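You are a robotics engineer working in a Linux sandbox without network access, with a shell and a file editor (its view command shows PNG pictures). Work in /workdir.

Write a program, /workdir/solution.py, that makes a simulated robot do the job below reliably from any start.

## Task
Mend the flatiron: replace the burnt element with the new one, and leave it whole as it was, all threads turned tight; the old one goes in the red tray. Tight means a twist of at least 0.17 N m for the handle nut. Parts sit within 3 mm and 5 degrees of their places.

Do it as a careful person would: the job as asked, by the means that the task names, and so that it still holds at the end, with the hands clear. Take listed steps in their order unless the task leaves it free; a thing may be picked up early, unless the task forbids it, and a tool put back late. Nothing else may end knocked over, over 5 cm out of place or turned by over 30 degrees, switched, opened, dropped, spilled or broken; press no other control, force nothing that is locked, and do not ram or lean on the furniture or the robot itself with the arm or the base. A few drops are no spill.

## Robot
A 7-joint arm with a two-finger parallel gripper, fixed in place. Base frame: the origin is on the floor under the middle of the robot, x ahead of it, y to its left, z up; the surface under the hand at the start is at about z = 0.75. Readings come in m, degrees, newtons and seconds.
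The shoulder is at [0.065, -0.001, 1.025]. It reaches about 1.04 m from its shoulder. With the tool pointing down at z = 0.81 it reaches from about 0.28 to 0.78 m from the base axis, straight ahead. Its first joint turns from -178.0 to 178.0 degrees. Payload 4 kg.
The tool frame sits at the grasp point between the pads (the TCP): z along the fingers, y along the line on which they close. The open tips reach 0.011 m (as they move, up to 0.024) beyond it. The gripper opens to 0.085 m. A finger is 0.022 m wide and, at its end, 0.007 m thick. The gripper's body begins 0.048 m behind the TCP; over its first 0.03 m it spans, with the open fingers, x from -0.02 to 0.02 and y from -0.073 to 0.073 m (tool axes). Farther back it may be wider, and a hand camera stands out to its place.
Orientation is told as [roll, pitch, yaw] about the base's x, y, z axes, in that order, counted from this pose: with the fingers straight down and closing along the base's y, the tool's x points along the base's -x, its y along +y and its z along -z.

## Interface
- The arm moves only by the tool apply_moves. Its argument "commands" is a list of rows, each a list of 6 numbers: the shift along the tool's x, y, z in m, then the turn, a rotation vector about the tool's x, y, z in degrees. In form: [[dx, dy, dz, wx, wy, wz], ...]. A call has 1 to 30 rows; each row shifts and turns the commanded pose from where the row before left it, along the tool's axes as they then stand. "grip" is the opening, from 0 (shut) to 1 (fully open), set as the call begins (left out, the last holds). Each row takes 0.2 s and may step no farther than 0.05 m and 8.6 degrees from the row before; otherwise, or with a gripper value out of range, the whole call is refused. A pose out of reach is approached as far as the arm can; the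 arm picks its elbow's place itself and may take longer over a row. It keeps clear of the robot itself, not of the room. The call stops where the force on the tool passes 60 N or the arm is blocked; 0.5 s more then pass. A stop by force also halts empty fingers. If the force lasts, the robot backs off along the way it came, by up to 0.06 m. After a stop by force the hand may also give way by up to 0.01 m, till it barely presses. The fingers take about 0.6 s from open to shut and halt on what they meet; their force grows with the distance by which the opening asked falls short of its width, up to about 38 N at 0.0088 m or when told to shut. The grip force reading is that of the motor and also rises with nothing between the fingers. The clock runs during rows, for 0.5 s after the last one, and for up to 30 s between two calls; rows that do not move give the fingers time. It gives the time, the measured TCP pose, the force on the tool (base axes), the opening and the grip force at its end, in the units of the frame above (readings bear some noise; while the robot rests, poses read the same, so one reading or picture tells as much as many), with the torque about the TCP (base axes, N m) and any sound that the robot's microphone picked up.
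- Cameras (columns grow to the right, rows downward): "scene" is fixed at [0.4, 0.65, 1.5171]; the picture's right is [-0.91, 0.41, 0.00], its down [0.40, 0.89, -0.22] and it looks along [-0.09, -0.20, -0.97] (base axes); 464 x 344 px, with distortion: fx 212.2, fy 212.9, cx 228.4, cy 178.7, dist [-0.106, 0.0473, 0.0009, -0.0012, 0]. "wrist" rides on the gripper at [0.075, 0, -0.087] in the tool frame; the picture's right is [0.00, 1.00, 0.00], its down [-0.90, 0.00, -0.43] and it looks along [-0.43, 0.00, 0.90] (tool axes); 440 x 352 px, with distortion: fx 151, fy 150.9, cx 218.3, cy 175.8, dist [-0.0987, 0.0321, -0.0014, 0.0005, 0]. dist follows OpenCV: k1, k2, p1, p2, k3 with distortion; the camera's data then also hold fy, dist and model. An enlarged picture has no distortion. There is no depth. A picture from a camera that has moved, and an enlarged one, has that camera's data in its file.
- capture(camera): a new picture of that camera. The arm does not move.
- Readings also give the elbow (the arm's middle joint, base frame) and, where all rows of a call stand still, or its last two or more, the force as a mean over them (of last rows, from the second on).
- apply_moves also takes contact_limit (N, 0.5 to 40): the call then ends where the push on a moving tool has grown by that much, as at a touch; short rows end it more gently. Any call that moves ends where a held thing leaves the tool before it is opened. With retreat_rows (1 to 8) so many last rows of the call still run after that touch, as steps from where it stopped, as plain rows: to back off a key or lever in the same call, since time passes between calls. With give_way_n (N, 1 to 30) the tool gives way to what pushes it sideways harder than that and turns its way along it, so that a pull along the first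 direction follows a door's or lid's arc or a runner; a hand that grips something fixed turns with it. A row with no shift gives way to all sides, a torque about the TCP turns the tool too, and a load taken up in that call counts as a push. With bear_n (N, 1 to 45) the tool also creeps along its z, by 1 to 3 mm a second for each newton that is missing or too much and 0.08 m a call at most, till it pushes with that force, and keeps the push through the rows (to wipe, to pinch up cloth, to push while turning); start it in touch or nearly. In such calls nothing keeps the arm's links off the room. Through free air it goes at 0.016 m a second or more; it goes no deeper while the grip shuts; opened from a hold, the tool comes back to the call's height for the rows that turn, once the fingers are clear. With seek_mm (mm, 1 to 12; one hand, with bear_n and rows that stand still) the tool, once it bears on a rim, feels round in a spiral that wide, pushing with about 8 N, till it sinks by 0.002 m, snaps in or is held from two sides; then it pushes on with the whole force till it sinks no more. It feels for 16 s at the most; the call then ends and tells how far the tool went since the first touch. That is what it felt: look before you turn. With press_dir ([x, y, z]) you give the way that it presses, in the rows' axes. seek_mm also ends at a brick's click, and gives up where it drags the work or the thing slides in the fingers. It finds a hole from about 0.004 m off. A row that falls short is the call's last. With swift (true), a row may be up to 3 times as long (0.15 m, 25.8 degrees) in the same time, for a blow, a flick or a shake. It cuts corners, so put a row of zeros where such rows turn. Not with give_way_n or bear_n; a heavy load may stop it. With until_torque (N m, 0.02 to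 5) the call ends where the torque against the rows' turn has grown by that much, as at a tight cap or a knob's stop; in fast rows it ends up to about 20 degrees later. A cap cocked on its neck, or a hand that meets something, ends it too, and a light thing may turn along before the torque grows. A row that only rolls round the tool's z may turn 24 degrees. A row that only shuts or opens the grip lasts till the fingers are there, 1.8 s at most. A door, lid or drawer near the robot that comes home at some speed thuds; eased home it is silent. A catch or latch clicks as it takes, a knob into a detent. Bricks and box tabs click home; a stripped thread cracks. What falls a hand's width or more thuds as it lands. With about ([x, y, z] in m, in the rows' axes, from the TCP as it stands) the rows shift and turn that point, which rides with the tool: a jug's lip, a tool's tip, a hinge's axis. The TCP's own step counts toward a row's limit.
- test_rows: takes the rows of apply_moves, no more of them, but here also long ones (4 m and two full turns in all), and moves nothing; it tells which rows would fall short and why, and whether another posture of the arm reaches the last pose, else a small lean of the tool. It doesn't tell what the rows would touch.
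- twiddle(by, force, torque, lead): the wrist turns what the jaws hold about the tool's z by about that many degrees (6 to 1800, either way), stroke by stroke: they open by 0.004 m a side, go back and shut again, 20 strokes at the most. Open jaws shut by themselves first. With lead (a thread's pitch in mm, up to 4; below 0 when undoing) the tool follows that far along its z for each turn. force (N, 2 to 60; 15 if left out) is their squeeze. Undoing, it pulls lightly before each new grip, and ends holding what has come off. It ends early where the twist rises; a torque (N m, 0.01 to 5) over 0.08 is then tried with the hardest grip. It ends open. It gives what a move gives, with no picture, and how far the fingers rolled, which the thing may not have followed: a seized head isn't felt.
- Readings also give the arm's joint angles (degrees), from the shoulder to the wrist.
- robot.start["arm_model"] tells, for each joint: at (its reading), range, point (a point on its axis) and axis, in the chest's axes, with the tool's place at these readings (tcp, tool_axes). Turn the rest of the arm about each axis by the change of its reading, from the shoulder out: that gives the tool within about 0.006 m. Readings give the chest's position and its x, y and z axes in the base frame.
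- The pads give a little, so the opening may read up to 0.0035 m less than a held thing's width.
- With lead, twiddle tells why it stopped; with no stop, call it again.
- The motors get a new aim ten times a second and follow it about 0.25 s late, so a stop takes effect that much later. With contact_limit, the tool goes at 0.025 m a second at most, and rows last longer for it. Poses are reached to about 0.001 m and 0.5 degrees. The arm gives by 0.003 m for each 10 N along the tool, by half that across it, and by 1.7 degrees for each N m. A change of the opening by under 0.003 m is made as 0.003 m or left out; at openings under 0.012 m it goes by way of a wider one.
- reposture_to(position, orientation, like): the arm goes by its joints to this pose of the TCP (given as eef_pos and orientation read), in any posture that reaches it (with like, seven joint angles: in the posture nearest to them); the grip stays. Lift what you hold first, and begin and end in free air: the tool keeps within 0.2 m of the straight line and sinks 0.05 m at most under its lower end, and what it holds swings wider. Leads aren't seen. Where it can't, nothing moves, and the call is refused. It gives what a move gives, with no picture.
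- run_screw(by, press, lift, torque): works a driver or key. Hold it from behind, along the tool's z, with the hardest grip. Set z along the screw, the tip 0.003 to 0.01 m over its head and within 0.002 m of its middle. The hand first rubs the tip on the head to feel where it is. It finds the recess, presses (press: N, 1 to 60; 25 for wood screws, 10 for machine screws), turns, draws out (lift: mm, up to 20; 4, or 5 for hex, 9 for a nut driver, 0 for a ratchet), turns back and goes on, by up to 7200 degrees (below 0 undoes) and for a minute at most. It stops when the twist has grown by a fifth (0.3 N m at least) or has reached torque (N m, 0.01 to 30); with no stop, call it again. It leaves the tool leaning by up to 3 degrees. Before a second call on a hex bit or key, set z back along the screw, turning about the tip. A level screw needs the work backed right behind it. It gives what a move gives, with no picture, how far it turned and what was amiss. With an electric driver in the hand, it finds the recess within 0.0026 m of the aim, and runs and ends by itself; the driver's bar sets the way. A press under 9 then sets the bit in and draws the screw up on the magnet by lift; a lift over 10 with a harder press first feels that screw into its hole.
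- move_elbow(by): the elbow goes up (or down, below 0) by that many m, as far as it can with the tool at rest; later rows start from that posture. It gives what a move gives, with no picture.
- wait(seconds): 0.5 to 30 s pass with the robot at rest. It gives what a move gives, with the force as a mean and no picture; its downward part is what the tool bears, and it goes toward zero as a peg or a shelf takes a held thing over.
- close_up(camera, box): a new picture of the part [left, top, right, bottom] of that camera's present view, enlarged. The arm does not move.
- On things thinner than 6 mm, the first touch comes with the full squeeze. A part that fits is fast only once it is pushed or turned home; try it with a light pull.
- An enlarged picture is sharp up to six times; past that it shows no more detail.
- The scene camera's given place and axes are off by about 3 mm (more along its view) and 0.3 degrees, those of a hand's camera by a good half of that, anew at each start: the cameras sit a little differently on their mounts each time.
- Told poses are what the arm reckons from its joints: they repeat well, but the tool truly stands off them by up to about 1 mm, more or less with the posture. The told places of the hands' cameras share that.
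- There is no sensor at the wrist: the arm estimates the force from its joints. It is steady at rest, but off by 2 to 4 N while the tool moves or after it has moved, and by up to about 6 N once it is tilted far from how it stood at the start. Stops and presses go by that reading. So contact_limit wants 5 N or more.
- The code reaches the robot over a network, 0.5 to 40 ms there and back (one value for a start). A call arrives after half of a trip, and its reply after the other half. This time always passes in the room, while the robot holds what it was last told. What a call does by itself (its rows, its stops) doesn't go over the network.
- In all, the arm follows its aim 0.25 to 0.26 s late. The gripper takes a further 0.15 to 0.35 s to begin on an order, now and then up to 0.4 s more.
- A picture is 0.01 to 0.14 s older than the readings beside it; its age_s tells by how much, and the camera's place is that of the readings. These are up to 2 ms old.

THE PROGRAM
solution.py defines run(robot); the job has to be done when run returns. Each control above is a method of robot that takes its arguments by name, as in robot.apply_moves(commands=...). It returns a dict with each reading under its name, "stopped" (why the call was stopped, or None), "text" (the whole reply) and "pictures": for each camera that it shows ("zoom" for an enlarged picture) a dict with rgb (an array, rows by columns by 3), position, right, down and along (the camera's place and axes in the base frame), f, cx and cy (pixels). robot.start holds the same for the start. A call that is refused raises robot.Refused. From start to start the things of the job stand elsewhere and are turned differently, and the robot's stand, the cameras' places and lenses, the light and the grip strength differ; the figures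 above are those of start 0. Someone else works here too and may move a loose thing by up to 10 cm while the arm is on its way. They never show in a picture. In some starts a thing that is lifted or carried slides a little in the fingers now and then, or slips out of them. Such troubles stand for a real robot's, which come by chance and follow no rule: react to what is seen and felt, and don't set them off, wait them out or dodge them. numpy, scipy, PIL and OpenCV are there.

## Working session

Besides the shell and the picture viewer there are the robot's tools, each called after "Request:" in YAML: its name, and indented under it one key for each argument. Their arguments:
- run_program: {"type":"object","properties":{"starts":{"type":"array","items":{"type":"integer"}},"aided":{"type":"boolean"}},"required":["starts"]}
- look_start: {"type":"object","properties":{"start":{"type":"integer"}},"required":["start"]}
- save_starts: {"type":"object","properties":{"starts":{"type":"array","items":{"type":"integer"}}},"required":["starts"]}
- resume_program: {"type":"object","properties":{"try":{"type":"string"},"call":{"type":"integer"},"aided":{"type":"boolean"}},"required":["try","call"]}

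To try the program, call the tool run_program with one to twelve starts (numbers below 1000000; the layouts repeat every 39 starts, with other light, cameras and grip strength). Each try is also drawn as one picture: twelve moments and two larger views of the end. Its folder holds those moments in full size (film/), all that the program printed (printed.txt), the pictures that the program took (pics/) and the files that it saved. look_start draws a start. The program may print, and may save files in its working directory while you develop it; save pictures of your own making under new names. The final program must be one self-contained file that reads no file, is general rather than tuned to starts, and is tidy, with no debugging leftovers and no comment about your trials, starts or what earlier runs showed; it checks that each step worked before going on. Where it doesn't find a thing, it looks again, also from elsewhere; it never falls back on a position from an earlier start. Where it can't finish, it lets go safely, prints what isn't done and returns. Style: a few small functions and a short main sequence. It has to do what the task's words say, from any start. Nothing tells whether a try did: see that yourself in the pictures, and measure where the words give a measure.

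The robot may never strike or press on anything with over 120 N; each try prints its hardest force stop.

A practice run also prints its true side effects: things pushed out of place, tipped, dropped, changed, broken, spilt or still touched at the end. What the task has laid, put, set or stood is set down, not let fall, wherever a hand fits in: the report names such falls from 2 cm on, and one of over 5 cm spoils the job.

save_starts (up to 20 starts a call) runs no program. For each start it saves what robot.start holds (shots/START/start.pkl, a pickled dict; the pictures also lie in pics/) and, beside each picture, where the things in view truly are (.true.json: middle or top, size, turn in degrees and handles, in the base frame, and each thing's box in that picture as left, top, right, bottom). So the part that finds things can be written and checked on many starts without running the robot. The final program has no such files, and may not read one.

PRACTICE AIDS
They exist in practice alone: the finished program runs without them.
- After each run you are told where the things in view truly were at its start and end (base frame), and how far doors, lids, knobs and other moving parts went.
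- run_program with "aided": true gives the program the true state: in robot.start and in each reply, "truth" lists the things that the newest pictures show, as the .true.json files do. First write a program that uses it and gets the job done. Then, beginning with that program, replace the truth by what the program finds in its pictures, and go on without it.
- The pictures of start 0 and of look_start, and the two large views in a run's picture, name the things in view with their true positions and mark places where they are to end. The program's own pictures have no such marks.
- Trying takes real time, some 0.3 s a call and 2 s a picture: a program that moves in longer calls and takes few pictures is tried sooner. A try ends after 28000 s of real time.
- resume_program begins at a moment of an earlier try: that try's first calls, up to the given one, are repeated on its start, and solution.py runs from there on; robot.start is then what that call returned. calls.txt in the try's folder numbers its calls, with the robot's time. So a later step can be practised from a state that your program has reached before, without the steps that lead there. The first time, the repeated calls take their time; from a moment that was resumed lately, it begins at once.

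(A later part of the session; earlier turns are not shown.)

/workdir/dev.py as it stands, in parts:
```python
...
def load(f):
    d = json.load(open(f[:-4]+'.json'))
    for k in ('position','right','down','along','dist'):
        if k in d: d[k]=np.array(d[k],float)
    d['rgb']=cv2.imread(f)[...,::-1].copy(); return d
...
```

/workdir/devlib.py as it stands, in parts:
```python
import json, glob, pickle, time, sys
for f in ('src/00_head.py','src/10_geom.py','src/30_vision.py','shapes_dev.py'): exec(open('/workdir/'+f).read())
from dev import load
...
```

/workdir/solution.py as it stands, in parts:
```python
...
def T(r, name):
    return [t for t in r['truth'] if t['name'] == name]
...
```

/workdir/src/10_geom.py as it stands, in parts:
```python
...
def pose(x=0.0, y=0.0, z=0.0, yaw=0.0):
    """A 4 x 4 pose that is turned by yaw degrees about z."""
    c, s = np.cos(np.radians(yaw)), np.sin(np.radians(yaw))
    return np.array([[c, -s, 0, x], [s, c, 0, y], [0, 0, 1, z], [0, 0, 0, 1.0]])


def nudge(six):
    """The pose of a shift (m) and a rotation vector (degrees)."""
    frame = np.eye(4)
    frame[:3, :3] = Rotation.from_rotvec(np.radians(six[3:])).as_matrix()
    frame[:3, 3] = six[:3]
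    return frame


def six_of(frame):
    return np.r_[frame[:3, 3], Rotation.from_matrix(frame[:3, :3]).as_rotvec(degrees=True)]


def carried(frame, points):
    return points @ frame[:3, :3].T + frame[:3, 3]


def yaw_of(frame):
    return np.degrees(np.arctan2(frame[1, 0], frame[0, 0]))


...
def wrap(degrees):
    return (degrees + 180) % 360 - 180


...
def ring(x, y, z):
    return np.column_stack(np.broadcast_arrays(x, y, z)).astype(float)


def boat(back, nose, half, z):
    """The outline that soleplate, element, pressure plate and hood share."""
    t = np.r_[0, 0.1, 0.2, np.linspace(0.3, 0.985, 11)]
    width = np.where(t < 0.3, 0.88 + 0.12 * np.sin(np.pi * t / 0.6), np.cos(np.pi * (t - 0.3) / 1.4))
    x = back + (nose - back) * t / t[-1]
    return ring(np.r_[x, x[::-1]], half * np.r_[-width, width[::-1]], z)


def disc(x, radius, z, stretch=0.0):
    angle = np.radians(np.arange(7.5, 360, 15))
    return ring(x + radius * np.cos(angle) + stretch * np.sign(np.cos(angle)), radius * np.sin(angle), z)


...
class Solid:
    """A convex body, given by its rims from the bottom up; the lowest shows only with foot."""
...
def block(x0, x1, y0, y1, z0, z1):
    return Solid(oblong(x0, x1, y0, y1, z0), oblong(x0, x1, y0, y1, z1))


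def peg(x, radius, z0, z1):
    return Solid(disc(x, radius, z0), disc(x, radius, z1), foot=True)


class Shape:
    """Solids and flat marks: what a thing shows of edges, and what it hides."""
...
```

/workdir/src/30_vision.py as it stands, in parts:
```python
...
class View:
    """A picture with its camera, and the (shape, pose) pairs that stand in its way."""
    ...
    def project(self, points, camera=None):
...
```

View /workdir/view/a.png

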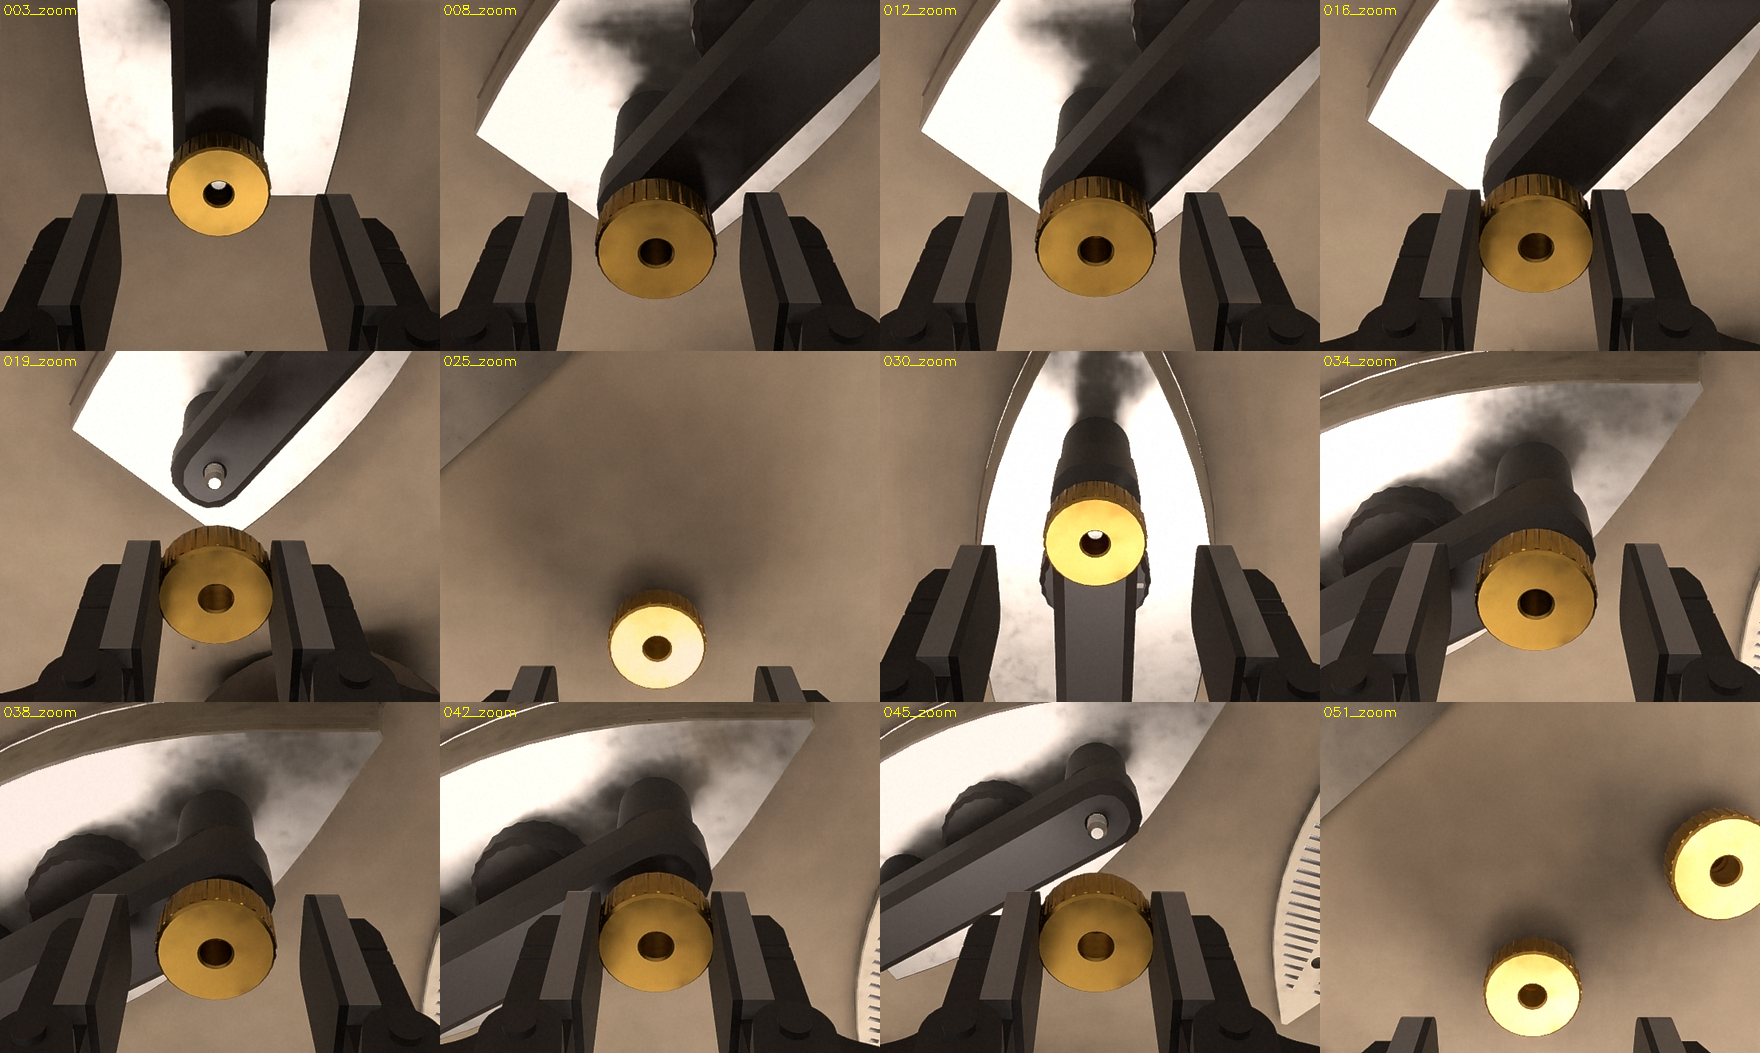

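```bash
cd /workdir && python3 - <<'E'
import re
s=open('src/10_geom.py').read()
old=s[s.index('def boat('):s.index('def disc(')]
new='''def boat(back, nose, half, z):
    """The outline that soleplate, element, pressure plate and hood share."""
    x = back + (nose - back) * np.array([0, 0.1, 0.2, 0.3, 0.38, 0.46, 0.54, 0.62, 0.7, 0.8, 0.9, 1])
    y = half * np.array([0.874, 0.934, 0.972, 0.997, 0.981, 0.95, 0.888, 0.798, 0.678, 0.491, 0.256, 0.019])
    return ring(np.r_[x, x[::-1]], np.r_[-y, y[::-1]], z)


'''
open('src/10_geom.py','w').write(s.replace(old,new))
E
cat > src/20_parts.py <<'E'
# ---------------------------------------------------------------- the things
# A part's frame lies on its underside midway between the studs, x toward the nose.

STUDS = (-0.046, 0.046)


def holes(z):
    return [disc(x, 0.0036, z) for x in STUDS]


def sheet(back, nose, half, thick, foot=False):
    return Solid(boat(back, nose, half, 0), boat(back, nose, half, thick), foot=foot)


SOLE = Shape([sheet(-0.088, 0.1118, 0.0515, 0.01)]
             + [Solid(disc(x, 0.0029, 0.01), disc(x, 0.0029, 0.0953), disc(x, 0.0018, 0.0976)) for x in STUDS])
ELEMENT = Shape([sheet(-0.078, 0.0903, 0.0412, 0.004), block(-0.0766, -0.0613, -0.0125, 0.0125, 0.004, 0.02)],
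                holes(0.004))
PLATE = Shape([sheet(-0.0577, 0.0819, 0.038, 0.0057, foot=True), block(-0.0358, 0.0358, -0.007, 0.007, 0.0057, 0.022)],
              holes(0.0057))
HOOD = Shape([Solid(boat(-0.088, 0.1086, 0.0506, 0), boat(-0.0846, 0.1025, 0.0456, 0.0283)),
              peg(0, 0.0195, 0.0283, 0.0417)], holes(0.0283))
HANDLE = Shape([Solid(disc(0, 0.0121, 0.0323, 0.0483), disc(0, 0.0121, 0.0468, 0.0483), disc(0, 0.0087, 0.05, 0.0478),
                      foot=True)] + [peg(x, 0.0113, 0, 0.0323) for x in STUDS], holes(0.05))
NUT = Shape([Solid(disc(0, 0.0125, 0.004), disc(0, 0.0123, 0.014), foot=True)], [disc(0, 0.0035, 0.014)])
TRAY = Shape([block(x, x + 0.005, -0.065, 0.065, 0, 0.028) for x in (-0.11, 0.105)]
             + [block(-0.11, 0.11, y, y + 0.005, 0, 0.028) for y in (-0.065, 0.06)])


def finger_tips(opening):
    """How far the fingers reach below the grasp point."""
    return np.sqrt(0.0567 ** 2 - (opening / 2 - 0.0055) ** 2) - 0.032


def hand_shape(opening):
    half, tip = opening / 2, finger_tips(opening)
    solids = [block(-0.04, 0.04, -0.075, 0.075, 0.046, 0.07)]
    for wide, inner, outer, low, high in ((0.0125, -0.0005, 0.009, -0.001, 0.03), (0.009, 0, 0.016, 0.008, 0.03),
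                                          (0.021, -0.002, 0.035, 0.036, 0.05)):
        solids += [block(-wide, wide, side * (half + inner), side * (half + outer), low - tip, high) for side in (-1, 1)]
    return Shape(solids)


E
cat > src/40_arm.py <<'E'
# ---------------------------------------------------------------- the arm
# The hand's pose is told upright: z points up the fingers and x away from the camera.

UPRIGHT = np.diag([-1.0, 1.0, -1.0, 1.0])
SHOULDER = np.array([0.06, 0.0, 1.025])
WRIST = 0.3095
REACH = 0.722
FULL_OPENING = 0.085


def bearing(at):
    return np.degrees(np.arctan2(*(at[:2, 3] - SHOULDER[:2])[::-1]))


def radius(at):
    return norm(at[:2, 3] - SHOULDER[:2])


def twist(at):
    """How far the wrist is turned from the middle of its range."""
    return wrap(180 - bearing(at) + yaw_of(at))


def facing(at, turned=0.0):
    """The upright pose at a place that has the wrist turned so far."""
    return pose(*at[:3, 3], bearing(at) - 180 + turned)


def polar(degrees, out, z):
    return pose(*SHOULDER[:2], 0, degrees) @ pose(out, 0, z, 180)


def raised(at, by):
    return pose(z=by) @ at


def at_height(at, z):
    return raised(at, z - at[2, 3])


def leaned(at):
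    """The pose, leaning as much as it takes to have the wrist within reach."""
    axis = np.cross(at[:3, 3] - SHOULDER, at[:3, 2])
    axis = at[:3, :3].T @ axis / norm(axis)
    for degrees in np.arange(0, 30, 0.25):
        leaning = at @ nudge(np.r_[0, 0, 0, axis * degrees])
        if norm(leaning[:3, 3] + WRIST * leaning[:3, 2] - SHOULDER) <= REACH:
            break
    return leaning


def between(a, b, pivot=np.eye(4), step=0.04):
    """Poses from a to b on which the pivot goes straight and the wrist stays within its range."""
    turn = twist(b) - twist(a) + wrap(bearing(b) - bearing(a))
    start, end = a @ pivot, b @ pivot
    tilts = [six_of(pose(yaw=-yaw_of(p)) @ p)[3:] for p in (start, end)]
    shift = end[:3, 3] - start[:3, 3]
    count = int(np.ceil(max(norm(shift) / step, np.hypot(turn, norm(tilts[1] - tilts[0])) / 8, 1)))
    return [pose(*start[:3, 3] + t * shift, yaw_of(start) + t * turn)
            @ nudge(np.r_[0, 0, 0, tilts[0] + t * (tilts[1] - tilts[0])]) @ inv(pivot)
            for t in np.arange(1, count + 1) / count]


class Arm:
    def __init__(self, robot):
        self.robot, self.reading = robot, robot.start
        self.lens = robot.start["pictures"]["wrist"]
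        self.to_camera = inv(self.hand) @ View(self.lens).camera
        self.mount = np.eye(4)

    @property
    def hand(self):
        at = pose(*self.reading["eef_pos"])
        at[:3, :3] = Rotation.from_euler("xyz", self.reading["orientation"], degrees=True).as_matrix()
        return at

    @property
    def opening(self):
        return self.reading["opening"]

    def rows(self, steps, **options):
        """Runs steps given as poses in the hand's frame; tells whether all of them ran."""
        rows = []
        for step in steps:
            six = six_of(UPRIGHT @ step @ UPRIGHT)
            roll_only = not six[:5].round(9).any()
            count = int(np.ceil(max(norm(six[:3]) / 0.049, norm(six[3:]) / (23.9 if roll_only else 8.5), 1)))
            rows += [(six / count).round(7).tolist()] * count
        for first in range(0, len(rows), 30):
            self.reading = self.robot.apply_moves(commands=rows[first:first + 30], **options)
            if self.reading["stopped"]:
                return False
        return True

    def follow(self, poses, **options):
        poses = [self.hand] + [leaned(at) for at in poses]
        return self.rows([inv(a) @ b for a, b in zip(poses, poses[1:])], **options)

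    def go(self, goal, step=0.04, **options):
        return self.follow(between(self.hand, goal, step=step), **options)

    def settle(self, goal):
        """Takes out what a longer move has left of error."""
        for _ in range(3):
            error = six_of(inv(self.hand) @ leaned(goal))
            if norm(error[:3]) < 0.0004 and norm(error[3:]) < 0.3:
                break
            self.go(goal)

    def fingers(self, opening):
        self.rows([pose()], grip=min(1.0, opening / FULL_OPENING))

    def view(self, picture):
        view = View(picture, self.mount)
        view.hand = view.camera @ inv(self.to_camera @ self.mount)
        view.blockers.append((hand_shape(self.opening), view.hand))
        return view

    def look(self, points=None):
        """A picture from the hand, enlarged to the points if any are given."""
        if points is None:
            return self.view(self.robot.capture(camera="wrist")["pictures"]["wrist"])
        uv = View(self.lens).project(points, self.hand @ self.to_camera)
        size = np.array(self.lens["rgb"].shape[1::-1])
        half = size / 2 * np.clip(((np.ptp(uv, axis=0) + 16) / size).max(), 0.25, 1)
        middle = np.clip((uv.min(0) + uv.max(0)) / 2, half, size - half)
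        box = np.r_[middle - half, middle + half].round().astype(int).tolist()
        return self.view(self.robot.close_up(camera="wrist", box=box)["pictures"]["zoom"])


E
cat > build.py <<'E'
import sys, glob
# build.py [extra files...]: joins src into solution.py; with extras, 9x_ files are left out
extra = sys.argv[1:]
files = sorted(glob.glob('/workdir/src/*.py'))
if extra: files = [f for f in files if not f.split('/')[-1].startswith('9')] + extra
open('/workdir/solution.py','w').write(''.join(open(f).read() for f in files).rstrip()+'\n')
E
mkdir -p exp; cat > exp/e1.py <<'E'
import pickle, time
def run(robot):
    arm = Arm(robot); T={}; data={}
    def note():
        for t in arm.reading.get('truth') or []: T[t['name']]=t
    def brief(tag, goal=None):
        r=arm.reading; e='' if goal is None else (six_of(inv(goal)@arm.hand)*[1e3,1e3,1e3,1,1,1]).round(1)
        print(tag, r['clock'], r['eef_pos'], r['orientation'], r['joint angles'], e, r['stopped'], time.strftime('%X')); note()
    brief('start')
    arm.go(at_height(arm.hand,1.11))
    for az in (20,50,80):
        g=polar(az,0.52,1.11); arm.go(g); brief('survey',g); arm.look()
    h=T['iron handle']; iron=pose(*h['centre'][:2],TABLE,T['iron hood']['yaw'])
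    pts=carried(iron,np.vstack([SOLE.edges[:,:3]]))
    arm.go(at_height(iron,1.05))
    for dy in (-70,70,0):
        g=iron@pose(0,0,0.16,dy)@pose(0.03,0,0); arm.go(g); brief('iron',leaned(g)); arm.settle(g); brief('settled',leaned(g)); arm.look(pts)
    g=iron@pose(-0.073,0,0.14,180); arm.go(g); brief('block',leaned(g)); arm.settle(g); brief('settled',leaned(g)); arm.look(pts)
    e=T['new element']; el=pose(*e['centre'][:2],TABLE,e['yaw'])@pose(-0.0055)
    arm.go(at_height(arm.hand,1.04)); g=el@pose(-0.073,0,0.13,180); arm.go(at_height(g,1.04)); arm.go(g,contact_limit=15); brief('element',leaned(g)); arm.look(carried(el,ELEMENT.edges[:,:3]))
    pickle.dump(T,open('truth.pkl','wb'))
E
python3 build.py exp/e1.py && python3 - <<'E'
import pickle, numpy as np
exec(open('/workdir/solution.py').read())
class R:
    start=pickle.load(open('/workdir/shots/12/start.pkl','rb'))
a=Arm(R); print(a.hand.round(3), a.to_camera.round(4), twist(a.hand), R.start['joint angles'])
g=polar(40,0.52,1.11); print(twist(g), len(between(a.hand,g)), between(a.hand,g)[-1]-g)
g=polar(40,0.75,0.9); print(leaned(g).round(3))
E
```

```text
[[ 1.     0.     0.002  0.032]
 [-0.     1.    -0.002  0.429]
 [-0.002  0.002  1.     1.088]
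 [ 0.     0.     0.     1.   ]] [[ 1.600e-03  9.024e-01  4.308e-01 -7.530e-02]
 [ 1.000e+00 -1.100e-03 -1.400e-03 -0.000e+00]
 [-7.000e-04  4.308e-01 -9.024e-01  8.670e-02]
 [ 0.000e+00  0.000e+00  0.000e+00  1.000e+00]] 86.33391641000628 [93.7, 16.1, 0.3, 79.6, -0.1, 84.2, 86.6]
-2.842170943040401e-14 18 [[-6.66133815e-16 -6.66133815e-16  0.00000000e+00  0.00000000e+00]
 [ 6.66133815e-16 -6.66133815e-16  0.00000000e+00  0.00000000e+00]
 [ 0.00000000e+00  0.00000000e+00  0.00000000e+00  0.00000000e+00]
 [ 0.00000000e+00  0.00000000e+00  0.00000000e+00  0.00000000e+00]]
[[-0.756  0.643 -0.126  0.635]
 [-0.634 -0.766 -0.106  0.482]
 [-0.165 -0.     0.986  0.9  ]
 [ 0.     0.     0.     1.   ]]
```

Request:
run_program:
  starts: [1,3,8,13]
  aided: true

```text
start 1: the program ran to its end; ended at 26 s after 32 calls; force stops 0; side effects: none; picture: runs/015_start1/film.png
truly, at the start (base frame, m): iron soleplate middle [0.522, 0.309, 0.799], turned -137.0 degrees; iron hood middle [0.523, 0.309, 0.782], turned -137.0 degrees; iron handle middle [0.53, 0.317, 0.814], turned -137.0 degrees; new element middle [0.416, 0.461, 0.76], turned 175.0 degrees; handle nut middle [0.564, 0.348, 0.846], turned -137.0 degrees; handle nut middle [0.497, 0.285, 0.846], turned -137.0 degrees; red tray top [0.747, 0.283, 0.754], turned 145.0 degrees
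truly, at the end (base frame, m): iron soleplate middle [0.522, 0.309, 0.799], turned -137.0 degrees; iron hood middle [0.523, 0.309, 0.782], turned -137.0 degrees; iron handle middle [0.53, 0.317, 0.814], turned -137.0 degrees; new element middle [0.416, 0.461, 0.76], turned 175.0 degrees; handle nut middle [0.564, 0.348, 0.846], turned -137.0 degrees; handle nut middle [0.497, 0.285, 0.846], turned -137.0 degrees; red tray top [0.747, 0.283, 0.754], turned 145.0 degrees; red tray middle [0.747, 0.283, 0.764], turned -35.0 degrees
start 0.0 [0.4459, 0.0171, 1.0766] [0.0, -0.1, -0.1] [126.0, -37.6, 82.8, 90.8, 37.4, 93.7, 137.8]  None 10:02:48
survey 5.4 [0.5486, 0.1776, 1.1092] [-0.3, -0.1, -160.1] [175.2, -34.7, 131.6, 56.7, 25.2, 97.8, -14.5] [ 0.1  0.2 -0.8 -0.3 -0.1 -0.1] None 10:02:52
survey 6.9 [0.4932, 0.2552, 1.1092] [0.1, -0.1, -149.3] [175.7, -44.6, 96.3, 61.5, 46.5, 105.9, -30.2] [ 4.600e+01  1.678e+02 -8.000e-01  1.000e-01 -1.000e-01 -1.930e+01] None 10:02:55
survey 7.7 [0.4866, 0.2594, 1.1091] [0.0, 0.4, -148.3] [175.4, -43.1, 97.7, 63.1, 44.6, 104.1, -29.6] [ 1.905e+02  3.751e+02 -9.000e-01  2.000e-01  4.000e-01 -4.830e+01] None 10:02:57
iron 9.7 [0.4929, 0.274, 1.0665] [-0.5, 0.7, -160.8] [175.5, -51.9, 87.6, 68.2, 54.8, 104.2, -50.1] [-16.5  55.2 156.5  -0.8   0.5  46.2] None 10:03:00
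settled 12.0 [0.4972, 0.2847, 1.0293] [-1.1, 1.2, -172.7] [175.3, -53.3, 90.9, 72.7, 55.0, 98.0, -63.3] [-15.4  43.7 119.3  -1.4   0.8  34.3] None 10:03:02
iron 13.8 [0.5154, 0.2858, 0.9818] [-1.0, 0.9, -131.2] [175.4, -60.1, 89.5, 73.9, 60.6, 97.1, -22.8] [ -7.  -25.6  71.8  -0.4   1.4 -64.2] None 10:03:05
settled 17.0 [0.5322, 0.2844, 0.9353] [-0.2, 1.2, -90.2] [175.3, -61.7, 96.1, 75.4, 60.5, 90.6, 20.2] [  0.9 -10.7  25.3   0.    1.2 -23.2] None 10:03:09
iron 18.2 [0.5221, 0.2885, 0.9246] [0.1, 1.0, -109.8] [175.3, -64.0, 92.8, 78.6, 64.2, 91.5, -3.6] [-4.8 15.5 14.6 -0.1  1.  27.2] None 10:03:10
settled 20.7 [0.5148, 0.2899, 0.9164] [-0.1, 0.8, -126.1] [175.4, -62.8, 95.5, 80.4, 62.5, 88.7, -20.5] [-0.4  9.5  6.4 -0.2  0.8 10.9] None 10:03:12
block 21.5 [0.5172, 0.2909, 0.9164] [-0.2, 0.9, -130.1] [175.6, -62.5, 96.2, 79.9, 62.1, 88.3, -23.8] [-100.2  -10.4   26.4    1.3    0.4 -173.1] None 10:03:14
settled 23.7 [0.5247, 0.2923, 0.9154] [-0.6, 1.5, -142.8] [175.5, -62.3, 97.2, 79.2, 61.9, 87.2, -35.4] [-93.7 -14.4  25.4  -2.3  -0.8 174.2] None 10:03:18
element 26.2 [0.5256, 0.2924, 0.952] [-0.7, 2.1, -141.1] [175.5, -62.3, 91.0, 76.2, 63.4, 93.3, -33.8] [  45.4 -158.4   72.     2.2    1.8 -136.1] None 10:03:21

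start 3: the program ran to its end; ended at 52 s after 32 calls; force stops 0; side effects: none; picture: runs/015_start3/film.png
truly, at the start (base frame, m): iron soleplate middle [0.477, 0.404, 0.799], turned -117.0 degrees; iron hood middle [0.477, 0.404, 0.782], turned -117.0 degrees; iron handle middle [0.482, 0.414, 0.814], turned -117.0 degrees; new element middle [0.294, 0.504, 0.76], turned 106.0 degrees; handle nut middle [0.503, 0.455, 0.846], turned -117.0 degrees; handle nut middle [0.461, 0.373, 0.846], turned -117.0 degrees; red tray top [0.669, 0.323, 0.754], turned 133.0 degrees
truly, at the end (base frame, m): iron soleplate middle [0.477, 0.404, 0.799], turned -117.0 degrees; iron hood middle [0.477, 0.404, 0.782], turned -117.0 degrees; iron handle middle [0.482, 0.414, 0.814], turned -117.0 degrees; new element middle [0.294, 0.504, 0.76], turned 106.0 degrees; handle nut middle [0.503, 0.455, 0.846], turned -117.0 degrees; red tray top [0.669, 0.323, 0.754], turned 133.0 degrees; leaflet middle [0.17, 0.761, 0.874], turned -45.0 degrees; upturned basket middle [0.476, 0.752, 0.786], turned 150.0 degrees; red tray middle [0.669, 0.323, 0.764], turned -47.0 degrees
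start 0.0 [0.028, 0.3752, 1.0675] [0.0, 0.0, 0.0] [94.5, 9.4, -0.3, 92.1, 0.0, 78.5, 85.3]  None 10:02:48
survey 6.1 [0.549, 0.1779, 1.1108] [0.3, -0.1, -160.2] [35.8, 31.0, 32.4, 55.9, -15.8, 97.0, 10.6] [-0.4  0.1  0.8  0.3 -0.1 -0.2] None 10:02:53
survey 8.8 [0.3939, 0.3975, 1.1117] [0.1, 0.2, -129.7] [61.2, 29.6, 22.6, 56.2, -10.9, 95.7, 7.8] [0.9 0.3 1.7 0.1 0.2 0.3] None 10:02:57
survey 10.9 [0.1496, 0.5128, 1.1099] [0.0, 0.2, -100.1] [86.1, 29.3, 12.4, 56.0, -6.0, 95.1, 4.0] [-0.6 -0.8 -0.1  0.   0.2 -0.1] None 10:03:00
iron 16.5 [0.4524, 0.4172, 0.9097] [0.0, 0.2, 172.6] [63.8, 44.5, 34.0, 71.2, -24.3, 71.2, -37.3] [-0.2  0.4 -0.3  0.   0.2 -0.4] None 10:03:06
settled 19.4 [0.4517, 0.4184, 0.9095] [-0.1, -0.3, 173.2] [63.4, 44.6, 33.5, 70.8, -24.4, 71.5, -36.8] [ 0.6 -0.7 -0.5 -0.1 -0.3  0.2] None 10:03:08
iron 23.5 [0.503, 0.3914, 0.9103] [0.4, -0.3, -47.0] [41.5, 44.2, 0.0, 65.7, 0.4, 69.8, 91.4] [ 0.9 -0.1  0.3  0.4 -0.3  0. ] None 10:03:12
settled 25.8 [0.5027, 0.3917, 0.9102] [0.1, 0.1, -47.1] [41.2, 44.4, -0.2, 65.2, 0.1, 70.3, 91.5] [ 0.4 -0.1  0.2  0.1  0.1 -0.1] None 10:03:15
iron 28.2 [0.4679, 0.3883, 0.9107] [-0.1, -0.1, -117.2] [52.2, 41.1, 16.6, 72.8, -11.8, 67.8, 27.8] [-0.7 -0.9  0.7 -0.1 -0.1 -0.2] None 10:03:17
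settled 30.3 [0.469, 0.387, 0.9099] [-0.3, 0.4, -117.0] [51.8, 40.9, 16.4, 73.4, -12.0, 67.1, 28.4] [-0.   0.7 -0.1 -0.3  0.4  0. ] None 10:03:19
block 35.5 [0.5146, 0.4798, 0.8895] [-0.2, 0.2, 63.0] [62.6, 62.2, 53.3, 44.8, -45.0, 87.7, -145.1] [ 0.4  0.8 -0.5 -0.2  0.2  0. ] None 10:03:24
settled 37.7 [0.5152, 0.4791, 0.8891] [0.2, 0.2, 62.9] [62.2, 62.3, 53.1, 44.5, -45.1, 87.9, -145.2] [ 0.1 -0.  -0.9  0.2  0.2 -0.1] None 10:03:27
element 52.0 [0.3154, 0.4281, 0.8796] [-0.2, -0.2, -74.3] [67.3, 35.2, 13.1, 90.2, -9.0, 55.9, 54.3] [ 0.4 -0.3 -0.4 -0.2 -0.2 -0.3] None 10:03:38

start 8: the program ran to its end; ended at 52 s after 33 calls; force stops 0; side effects: none; picture: runs/015_start8/film.png
truly, at the start (base frame, m): iron soleplate middle [0.521, 0.454, 0.799], turned -133.0 degrees; iron hood middle [0.522, 0.454, 0.782], turned -133.0 degrees; iron handle middle [0.529, 0.462, 0.814], turned -133.0 degrees; new element middle [0.288, 0.431, 0.76], turned 148.0 degrees; handle nut middle [0.56, 0.496, 0.846], turned -133.0 degrees; handle nut middle [0.498, 0.428, 0.846], turned -133.0 degrees; red tray top [0.673, 0.26, 0.754], turned 151.0 degrees; leaflet middle [0.301, 0.669, 0.874], turned -41.0 degrees
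truly, at the end (base frame, m): iron soleplate middle [0.521, 0.454, 0.799], turned -133.0 degrees; iron hood middle [0.522, 0.454, 0.782], turned -133.0 degrees; iron handle middle [0.529, 0.462, 0.814], turned -133.0 degrees; new element middle [0.288, 0.431, 0.76], turned 148.0 degrees; handle nut middle [0.56, 0.496, 0.846], turned -133.0 degrees; handle nut middle [0.498, 0.428, 0.846], turned -133.0 degrees; red tray top [0.673, 0.26, 0.754], turned 151.0 degrees; leaflet middle [0.301, 0.669, 0.874], turned -41.0 degrees; red tray middle [0.673, 0.26, 0.764], turned -29.0 degrees; upturned basket middle [0.582, 0.716, 0.786], turned 150.0 degrees
start 0.0 [0.2844, 0.3782, 1.0413] [0.0, 0.0, 0.0] [57.5, 18.6, -2.3, 84.8, 0.7, 76.6, 120.1]  None 10:02:48
survey 5.8 [0.549, 0.178, 1.1105] [-0.1, -0.2, -160.1] [36.1, 31.2, 33.8, 55.8, -17.0, 97.4, 11.4] [-0.4 -0.   0.5 -0.1 -0.2 -0.1] None 10:02:52
survey 7.7 [0.3932, 0.3987, 1.1086] [0.6, 0.1, -130.1] [63.4, 30.0, 26.2, 56.7, -12.2, 95.6, 8.3] [ 0.4 -1.  -1.4  0.6  0.1 -0.1] None 10:02:55
survey 9.8 [0.1508, 0.5109, 1.1117] [-0.2, 0.3, -99.9] [87.5, 29.1, 15.7, 56.2, -7.9, 95.3, 5.6] [ 1.1  0.7  1.7 -0.2  0.3  0.1] None 10:02:58
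iron 14.7 [0.5012, 0.4735, 0.9105] [0.1, 0.5, 157.0] [58.6, 55.1, 32.9, 47.9, -26.2, 82.5, -57.8] [ 0.1  0.3  0.5  0.1  0.5 -0. ] None 10:03:04
settled 16.8 [0.5017, 0.4729, 0.9098] [0.1, 0.3, 157.0] [58.4, 55.1, 32.7, 48.0, -26.2, 82.5, -57.6] [-0.6  0.6 -0.2  0.1  0.3 -0. ] None 10:03:05
iron 21.0 [0.5422, 0.436, 0.9096] [0.1, 0.1, -62.8] [44.0, 53.7, 5.9, 46.2, -4.9, 80.1, 77.4] [-0.8 -0.  -0.4  0.1  0.1  0.2] None 10:03:09
settled 23.1 [0.542, 0.4359, 0.9099] [-0.3, 0.2, -63.0] [43.8, 54.1, 5.8, 45.4, -5.1, 80.9, 77.3] [-0.8 -0.3 -0.1 -0.3  0.2  0. ] None 10:03:12
iron 25.5 [0.5088, 0.4398, 0.9098] [0.1, 0.1, -133.3] [52.6, 50.6, 20.5, 54.4, -16.1, 77.2, 11.1] [ 0.   0.4 -0.2  0.1  0.1 -0.3] None 10:03:14
settled 27.6 [0.5093, 0.4404, 0.9107] [0.2, 0.2, -133.2] [52.6, 50.6, 20.5, 54.3, -15.9, 77.3, 11.0] [-0.8  0.3  0.7  0.2  0.2 -0.2] None 10:03:16
block 32.9 [0.5786, 0.5148, 0.8899] [-0.2, -5.6, 47.3] [51.9, 67.8, 42.6, 23.7, -39.8, 88.6, -168.8] [-0.6 -0.3 -0.   0.   0.1  0.3] None 10:03:21
settled 35.0 [0.5792, 0.5143, 0.89] [-0.2, -5.6, 46.8] [51.7, 68.0, 42.5, 23.2, -39.8, 88.8, -169.5] [-0.5 -1.   0.  -0.   0.1 -0.2] None 10:03:23
element 51.8 [0.3544, 0.39, 0.8802] [-0.1, 0.2, -32.3] [55.7, 33.8, 4.7, 92.2, -3.4, 54.2, 98.0] [-0.5  0.4  0.2 -0.1  0.2 -0.3] None 10:03:35

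start 13: the program ran to its end; ended at 49 s after 30 calls; force stops 0; side effects: none; picture: runs/015_start13/film.png
truly, at the start (base frame, m): iron soleplate middle [0.558, 0.433, 0.799], turned -168.0 degrees; iron hood middle [0.559, 0.433, 0.782], turned -168.0 degrees; iron handle middle [0.569, 0.435, 0.814], turned -168.0 degrees; new element middle [0.377, 0.538, 0.76], turned -51.0 degrees; handle nut middle [0.614, 0.445, 0.846], turned -168.0 degrees; handle nut middle [0.524, 0.426, 0.846], turned -168.0 degrees; red tray top [0.78, 0.327, 0.754], turned 143.0 degrees
truly, at the end (base frame, m): iron soleplate middle [0.558, 0.433, 0.799], turned -168.0 degrees; iron hood middle [0.559, 0.433, 0.782], turned -168.0 degrees; iron handle middle [0.569, 0.435, 0.814], turned -168.0 degrees; new element middle [0.377, 0.538, 0.76], turned -51.0 degrees; handle nut middle [0.614, 0.445, 0.846], turned -168.0 degrees; handle nut middle [0.524, 0.426, 0.846], turned -168.0 degrees; red tray top [0.78, 0.327, 0.754], turned 143.0 degrees; leaflet middle [0.299, 0.844, 0.874], turned -45.0 degrees; upturned basket middle [0.618, 0.823, 0.786], turned 150.0 degrees
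start 0.0 [0.2753, 0.3681, 1.1002] [0.1, 0.0, -0.2] [59.4, 15.5, -0.1, 78.3, 0.0, 86.1, 120.4]  None 10:02:48
survey 5.9 [0.5486, 0.1773, 1.1101] [-0.1, -0.2, -160.2] [37.3, 31.4, 36.4, 56.2, -18.2, 97.4, 12.2] [ 0.2  0.5  0.1 -0.1 -0.2 -0.2] None 10:02:52
survey 7.9 [0.3927, 0.3983, 1.1085] [0.6, 0.2, -129.9] [63.8, 29.9, 27.0, 57.0, -12.6, 95.4, 8.7] [ 1.  -1.2 -1.5  0.6  0.2  0.1] None 10:02:56
survey 9.9 [0.1507, 0.5112, 1.1126] [-0.1, 0.1, -99.9] [87.9, 29.3, 16.4, 55.7, -8.1, 95.8, 5.7] [ 0.8  0.6  2.6 -0.1  0.1  0.1] None 10:02:58
iron 15.0 [0.5531, 0.4595, 0.9106] [0.0, 0.5, 122.2] [53.1, 61.0, 38.5, 35.7, -32.5, 89.7, -89.5] [-0.8  0.5  0.6 -0.   0.5  0.2] None 10:03:04
settled 16.4 [0.5528, 0.4604, 0.9102] [0.1, -0.2, 121.8] [52.8, 60.9, 38.2, 35.9, -33.0, 89.5, -89.7] [ 0.1  0.3  0.2  0.1 -0.2 -0.2] None 10:03:05
iron 20.8 [0.5652, 0.4053, 0.9104] [0.0, -0.1, -97.9] [44.2, 53.7, 15.8, 47.1, -12.8, 80.6, 49.5] [-0.1  0.4  0.4  0.  -0.1  0.1] None 10:03:09
settled 23.0 [0.5656, 0.4057, 0.9096] [0.0, -0.1, -98.1] [44.2, 53.9, 15.8, 46.7, -12.8, 80.8, 49.3] [-0.5  0.7 -0.4 -0.  -0.1 -0.1] None 10:03:11
iron 25.5 [0.5389, 0.4293, 0.9096] [0.2, 0.0, -167.9] [51.9, 53.9, 27.8, 49.1, -22.3, 81.2, -18.9] [ 0.6 -0.7 -0.4  0.2  0.   0.1] None 10:03:13
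settled 26.2 [0.5397, 0.4285, 0.9098] [0.1, 0.0, -167.9] [51.7, 53.9, 27.7, 49.0, -22.3, 81.2, -18.8] [ 0.   0.3 -0.2  0.1  0.   0.1] None 10:03:14
block 31.4 [0.6406, 0.4498, 0.8886] [3.0, -5.6, 11.6] [37.6, 66.6, 0.3, 22.7, -0.5, 84.4, 154.2] [-0.  -0.5 -1.4  0.2  0.  -0.3] None 10:03:19
settled 33.7 [0.6396, 0.4505, 0.8898] [2.7, -5.5, 11.9] [37.8, 66.8, 0.3, 22.0, -0.3, 85.1, 154.3] [-0.7  0.5 -0.2 -0.   0.1  0. ] None 10:03:22
element 49.4 [0.3271, 0.5984, 0.8805] [0.1, -0.3, 129.1] [76.2, 57.4, 30.3, 47.8, -25.9, 79.8, -104.7] [-0.2  0.8  0.5  0.1 -0.3  0.1] None 10:03:33
```

```bash
cd /workdir; ls runs; for d in $(ls -d runs/* | tail -4); do echo $d; cat $d/printed.txt; done
```

```text
002_start1
004_start12
005_start12
006_start12
007_start12
008_start12
009_start12
010_start12
011_start12
012_start12
013_start12
014_start12
015_start1
015_start13
015_start3
015_start8
runs/015_start1
start 0.0 [0.4459, 0.0171, 1.0766] [0.0, -0.1, -0.1] [126.0, -37.6, 82.8, 90.8, 37.4, 93.7, 137.8]  None 10:02:48
survey 5.4 [0.5486, 0.1776, 1.1092] [-0.3, -0.1, -160.1] [175.2, -34.7, 131.6, 56.7, 25.2, 97.8, -14.5] [ 0.1  0.2 -0.8 -0.3 -0.1 -0.1] None 10:02:52
survey 6.9 [0.4932, 0.2552, 1.1092] [0.1, -0.1, -149.3] [175.7, -44.6, 96.3, 61.5, 46.5, 105.9, -30.2] [ 4.600e+01  1.678e+02 -8.000e-01  1.000e-01 -1.000e-01 -1.930e+01] None 10:02:55
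survey 7.7 [0.4866, 0.2594, 1.1091] [0.0, 0.4, -148.3] [175.4, -43.1, 97.7, 63.1, 44.6, 104.1, -29.6] [ 1.905e+02  3.751e+02 -9.000e-01  2.000e-01  4.000e-01 -4.830e+01] None 10:02:57
iron 9.7 [0.4929, 0.274, 1.0665] [-0.5, 0.7, -160.8] [175.5, -51.9, 87.6, 68.2, 54.8, 104.2, -50.1] [-16.5  55.2 156.5  -0.8   0.5  46.2] None 10:03:00
settled 12.0 [0.4972, 0.2847, 1.0293] [-1.1, 1.2, -172.7] [175.3, -53.3, 90.9, 72.7, 55.0, 98.0, -63.3] [-15.4  43.7 119.3  -1.4   0.8  34.3] None 10:03:02
iron 13.8 [0.5154, 0.2858, 0.9818] [-1.0, 0.9, -131.2] [175.4, -60.1, 89.5, 73.9, 60.6, 97.1, -22.8] [ -7.  -25.6  71.8  -0.4   1.4 -64.2] None 10:03:05
settled 17.0 [0.5322, 0.2844, 0.9353] [-0.2, 1.2, -90.2] [175.3, -61.7, 96.1, 75.4, 60.5, 90.6, 20.2] [  0.9 -10.7  25.3   0.    1.2 -23.2] None 10:03:09
iron 18.2 [0.5221, 0.2885, 0.9246] [0.1, 1.0, -109.8] [175.3, -64.0, 92.8, 78.6, 64.2, 91.5, -3.6] [-4.8 15.5 14.6 -0.1  1.  27.2] None 10:03:10
settled 20.7 [0.5148, 0.2899, 0.9164] [-0.1, 0.8, -126.1] [175.4, -62.8, 95.5, 80.4, 62.5, 88.7, -20.5] [-0.4  9.5  6.4 -0.2  0.8 10.9] None 10:03:12
block 21.5 [0.5172, 0.2909, 0.9164] [-0.2, 0.9, -130.1] [175.6, -62.5, 96.2, 79.9, 62.1, 88.3, -23.8] [-100.2  -10.4   26.4    1.3    0.4 -173.1] None 10:03:14
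settled 23.7 [0.5247, 0.2923, 0.9154] [-0.6, 1.5, -142.8] [175.5, -62.3, 97.2, 79.2, 61.9, 87.2, -35.4] [-93.7 -14.4  25.4  -2.3  -0.8 174.2] None 10:03:18
element 26.2 [0.5256, 0.2924, 0.952] [-0.7, 2.1, -141.1] [175.5, -62.3, 91.0, 76.2, 63.4, 93.3, -33.8] [  45.4 -158.4   72.     2.2    1.8 -136.1] None 10:03:21
runs/015_start13
start 0.0 [0.2753, 0.3681, 1.1002] [0.1, 0.0, -0.2] [59.4, 15.5, -0.1, 78.3, 0.0, 86.1, 120.4]  None 10:02:48
survey 5.9 [0.5486, 0.1773, 1.1101] [-0.1, -0.2, -160.2] [37.3, 31.4, 36.4, 56.2, -18.2, 97.4, 12.2] [ 0.2  0.5  0.1 -0.1 -0.2 -0.2] None 10:02:52
survey 7.9 [0.3927, 0.3983, 1.1085] [0.6, 0.2, -129.9] [63.8, 29.9, 27.0, 57.0, -12.6, 95.4, 8.7] [ 1.  -1.2 -1.5  0.6  0.2  0.1] None 10:02:56
survey 9.9 [0.1507, 0.5112, 1.1126] [-0.1, 0.1, -99.9] [87.9, 29.3, 16.4, 55.7, -8.1, 95.8, 5.7] [ 0.8  0.6  2.6 -0.1  0.1  0.1] None 10:02:58
iron 15.0 [0.5531, 0.4595, 0.9106] [0.0, 0.5, 122.2] [53.1, 61.0, 38.5, 35.7, -32.5, 89.7, -89.5] [-0.8  0.5  0.6 -0.   0.5  0.2] None 10:03:04
settled 16.4 [0.5528, 0.4604, 0.9102] [0.1, -0.2, 121.8] [52.8, 60.9, 38.2, 35.9, -33.0, 89.5, -89.7] [ 0.1  0.3  0.2  0.1 -0.2 -0.2] None 10:03:05
iron 20.8 [0.5652, 0.4053, 0.9104] [0.0, -0.1, -97.9] [44.2, 53.7, 15.8, 47.1, -12.8, 80.6, 49.5] [-0.1  0.4  0.4  0.  -0.1  0.1] None 10:03:09
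settled 23.0 [0.5656, 0.4057, 0.9096] [0.0, -0.1, -98.1] [44.2, 53.9, 15.8, 46.7, -12.8, 80.8, 49.3] [-0.5  0.7 -0.4 -0.  -0.1 -0.1] None 10:03:11
iron 25.5 [0.5389, 0.4293, 0.9096] [0.2, 0.0, -167.9] [51.9, 53.9, 27.8, 49.1, -22.3, 81.2, -18.9] [ 0.6 -0.7 -0.4  0.2  0.   0.1] None 10:03:13
settled 26.2 [0.5397, 0.4285, 0.9098] [0.1, 0.0, -167.9] [51.7, 53.9, 27.7, 49.0, -22.3, 81.2, -18.8] [ 0.   0.3 -0.2  0.1  0.   0.1] None 10:03:14
block 31.4 [0.6406, 0.4498, 0.8886] [3.0, -5.6, 11.6] [37.6, 66.6, 0.3, 22.7, -0.5, 84.4, 154.2] [-0.  -0.5 -1.4  0.2  0.  -0.3] None 10:03:19
settled 33.7 [0.6396, 0.4505, 0.8898] [2.7, -5.5, 11.9] [37.8, 66.8, 0.3, 22.0, -0.3, 85.1, 154.3] [-0.7  0.5 -0.2 -0.   0.1  0. ] None 10:03:22
element 49.4 [0.3271, 0.5984, 0.8805] [0.1, -0.3, 129.1] [76.2, 57.4, 30.3, 47.8, -25.9, 79.8, -104.7] [-0.2  0.8  0.5  0.1 -0.3  0.1] None 10:03:33
runs/015_start3
start 0.0 [0.028, 0.3752, 1.0675] [0.0, 0.0, 0.0] [94.5, 9.4, -0.3, 92.1, 0.0, 78.5, 85.3]  None 10:02:48
survey 6.1 [0.549, 0.1779, 1.1108] [0.3, -0.1, -160.2] [35.8, 31.0, 32.4, 55.9, -15.8, 97.0, 10.6] [-0.4  0.1  0.8  0.3 -0.1 -0.2] None 10:02:53
survey 8.8 [0.3939, 0.3975, 1.1117] [0.1, 0.2, -129.7] [61.2, 29.6, 22.6, 56.2, -10.9, 95.7, 7.8] [0.9 0.3 1.7 0.1 0.2 0.3] None 10:02:57
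survey 10.9 [0.1496, 0.5128, 1.1099] [0.0, 0.2, -100.1] [86.1, 29.3, 12.4, 56.0, -6.0, 95.1, 4.0] [-0.6 -0.8 -0.1  0.   0.2 -0.1] None 10:03:00
iron 16.5 [0.4524, 0.4172, 0.9097] [0.0, 0.2, 172.6] [63.8, 44.5, 34.0, 71.2, -24.3, 71.2, -37.3] [-0.2  0.4 -0.3  0.   0.2 -0.4] None 10:03:06
settled 19.4 [0.4517, 0.4184, 0.9095] [-0.1, -0.3, 173.2] [63.4, 44.6, 33.5, 70.8, -24.4, 71.5, -36.8] [ 0.6 -0.7 -0.5 -0.1 -0.3  0.2] None 10:03:08
iron 23.5 [0.503, 0.3914, 0.9103] [0.4, -0.3, -47.0] [41.5, 44.2, 0.0, 65.7, 0.4, 69.8, 91.4] [ 0.9 -0.1  0.3  0.4 -0.3  0. ] None 10:03:12
settled 25.8 [0.5027, 0.3917, 0.9102] [0.1, 0.1, -47.1] [41.2, 44.4, -0.2, 65.2, 0.1, 70.3, 91.5] [ 0.4 -0.1  0.2  0.1  0.1 -0.1] None 10:03:15
iron 28.2 [0.4679, 0.3883, 0.9107] [-0.1, -0.1, -117.2] [52.2, 41.1, 16.6, 72.8, -11.8, 67.8, 27.8] [-0.7 -0.9  0.7 -0.1 -0.1 -0.2] None 10:03:17
settled 30.3 [0.469, 0.387, 0.9099] [-0.3, 0.4, -117.0] [51.8, 40.9, 16.4, 73.4, -12.0, 67.1, 28.4] [-0.   0.7 -0.1 -0.3  0.4  0. ] None 10:03:19
block 35.5 [0.5146, 0.4798, 0.8895] [-0.2, 0.2, 63.0] [62.6, 62.2, 53.3, 44.8, -45.0, 87.7, -145.1] [ 0.4  0.8 -0.5 -0.2  0.2  0. ] None 10:03:24
settled 37.7 [0.5152, 0.4791, 0.8891] [0.2, 0.2, 62.9] [62.2, 62.3, 53.1, 44.5, -45.1, 87.9, -145.2] [ 0.1 -0.  -0.9  0.2  0.2 -0.1] None 10:03:27
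element 52.0 [0.3154, 0.4281, 0.8796] [-0.2, -0.2, -74.3] [67.3, 35.2, 13.1, 90.2, -9.0, 55.9, 54.3] [ 0.4 -0.3 -0.4 -0.2 -0.2 -0.3] None 10:03:38
runs/015_start8
start 0.0 [0.2844, 0.3782, 1.0413] [0.0, 0.0, 0.0] [57.5, 18.6, -2.3, 84.8, 0.7, 76.6, 120.1]  None 10:02:48
survey 5.8 [0.549, 0.178, 1.1105] [-0.1, -0.2, -160.1] [36.1, 31.2, 33.8, 55.8, -17.0, 97.4, 11.4] [-0.4 -0.   0.5 -0.1 -0.2 -0.1] None 10:02:52
survey 7.7 [0.3932, 0.3987, 1.1086] [0.6, 0.1, -130.1] [63.4, 30.0, 26.2, 56.7, -12.2, 95.6, 8.3] [ 0.4 -1.  -1.4  0.6  0.1 -0.1] None 10:02:55
survey 9.8 [0.1508, 0.5109, 1.1117] [-0.2, 0.3, -99.9] [87.5, 29.1, 15.7, 56.2, -7.9, 95.3, 5.6] [ 1.1  0.7  1.7 -0.2  0.3  0.1] None 10:02:58
iron 14.7 [0.5012, 0.4735, 0.9105] [0.1, 0.5, 157.0] [58.6, 55.1, 32.9, 47.9, -26.2, 82.5, -57.8] [ 0.1  0.3  0.5  0.1  0.5 -0. ] None 10:03:04
settled 16.8 [0.5017, 0.4729, 0.9098] [0.1, 0.3, 157.0] [58.4, 55.1, 32.7, 48.0, -26.2, 82.5, -57.6] [-0.6  0.6 -0.2  0.1  0.3 -0. ] None 10:03:05
iron 21.0 [0.5422, 0.436, 0.9096] [0.1, 0.1, -62.8] [44.0, 53.7, 5.9, 46.2, -4.9, 80.1, 77.4] [-0.8 -0.  -0.4  0.1  0.1  0.2] None 10:03:09
settled 23.1 [0.542, 0.4359, 0.9099] [-0.3, 0.2, -63.0] [43.8, 54.1, 5.8, 45.4, -5.1, 80.9, 77.3] [-0.8 -0.3 -0.1 -0.3  0.2  0. ] None 10:03:12
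iron 25.5 [0.5088, 0.4398, 0.9098] [0.1, 0.1, -133.3] [52.6, 50.6, 20.5, 54.4, -16.1, 77.2, 11.1] [ 0.   0.4 -0.2  0.1  0.1 -0.3] None 10:03:14
settled 27.6 [0.5093, 0.4404, 0.9107] [0.2, 0.2, -133.2] [52.6, 50.6, 20.5, 54.3, -15.9, 77.3, 11.0] [-0.8  0.3  0.7  0.2  0.2 -0.2] None 10:03:16
block 32.9 [0.5786, 0.5148, 0.8899] [-0.2, -5.6, 47.3] [51.9, 67.8, 42.6, 23.7, -39.8, 88.6, -168.8] [-0.6 -0.3 -0.   0.   0.1  0.3] None 10:03:21
settled 35.0 [0.5792, 0.5143, 0.89] [-0.2, -5.6, 46.8] [51.7, 68.0, 42.5, 23.2, -39.8, 88.8, -169.5] [-0.5 -1.   0.  -0.   0.1 -0.2] None 10:03:23
element 51.8 [0.3544, 0.39, 0.8802] [-0.1, 0.2, -32.3] [55.7, 33.8, 4.7, 92.2, -3.4, 54.2, 98.0] [-0.5  0.4  0.2 -0.1  0.2 -0.3] None 10:03:35
```

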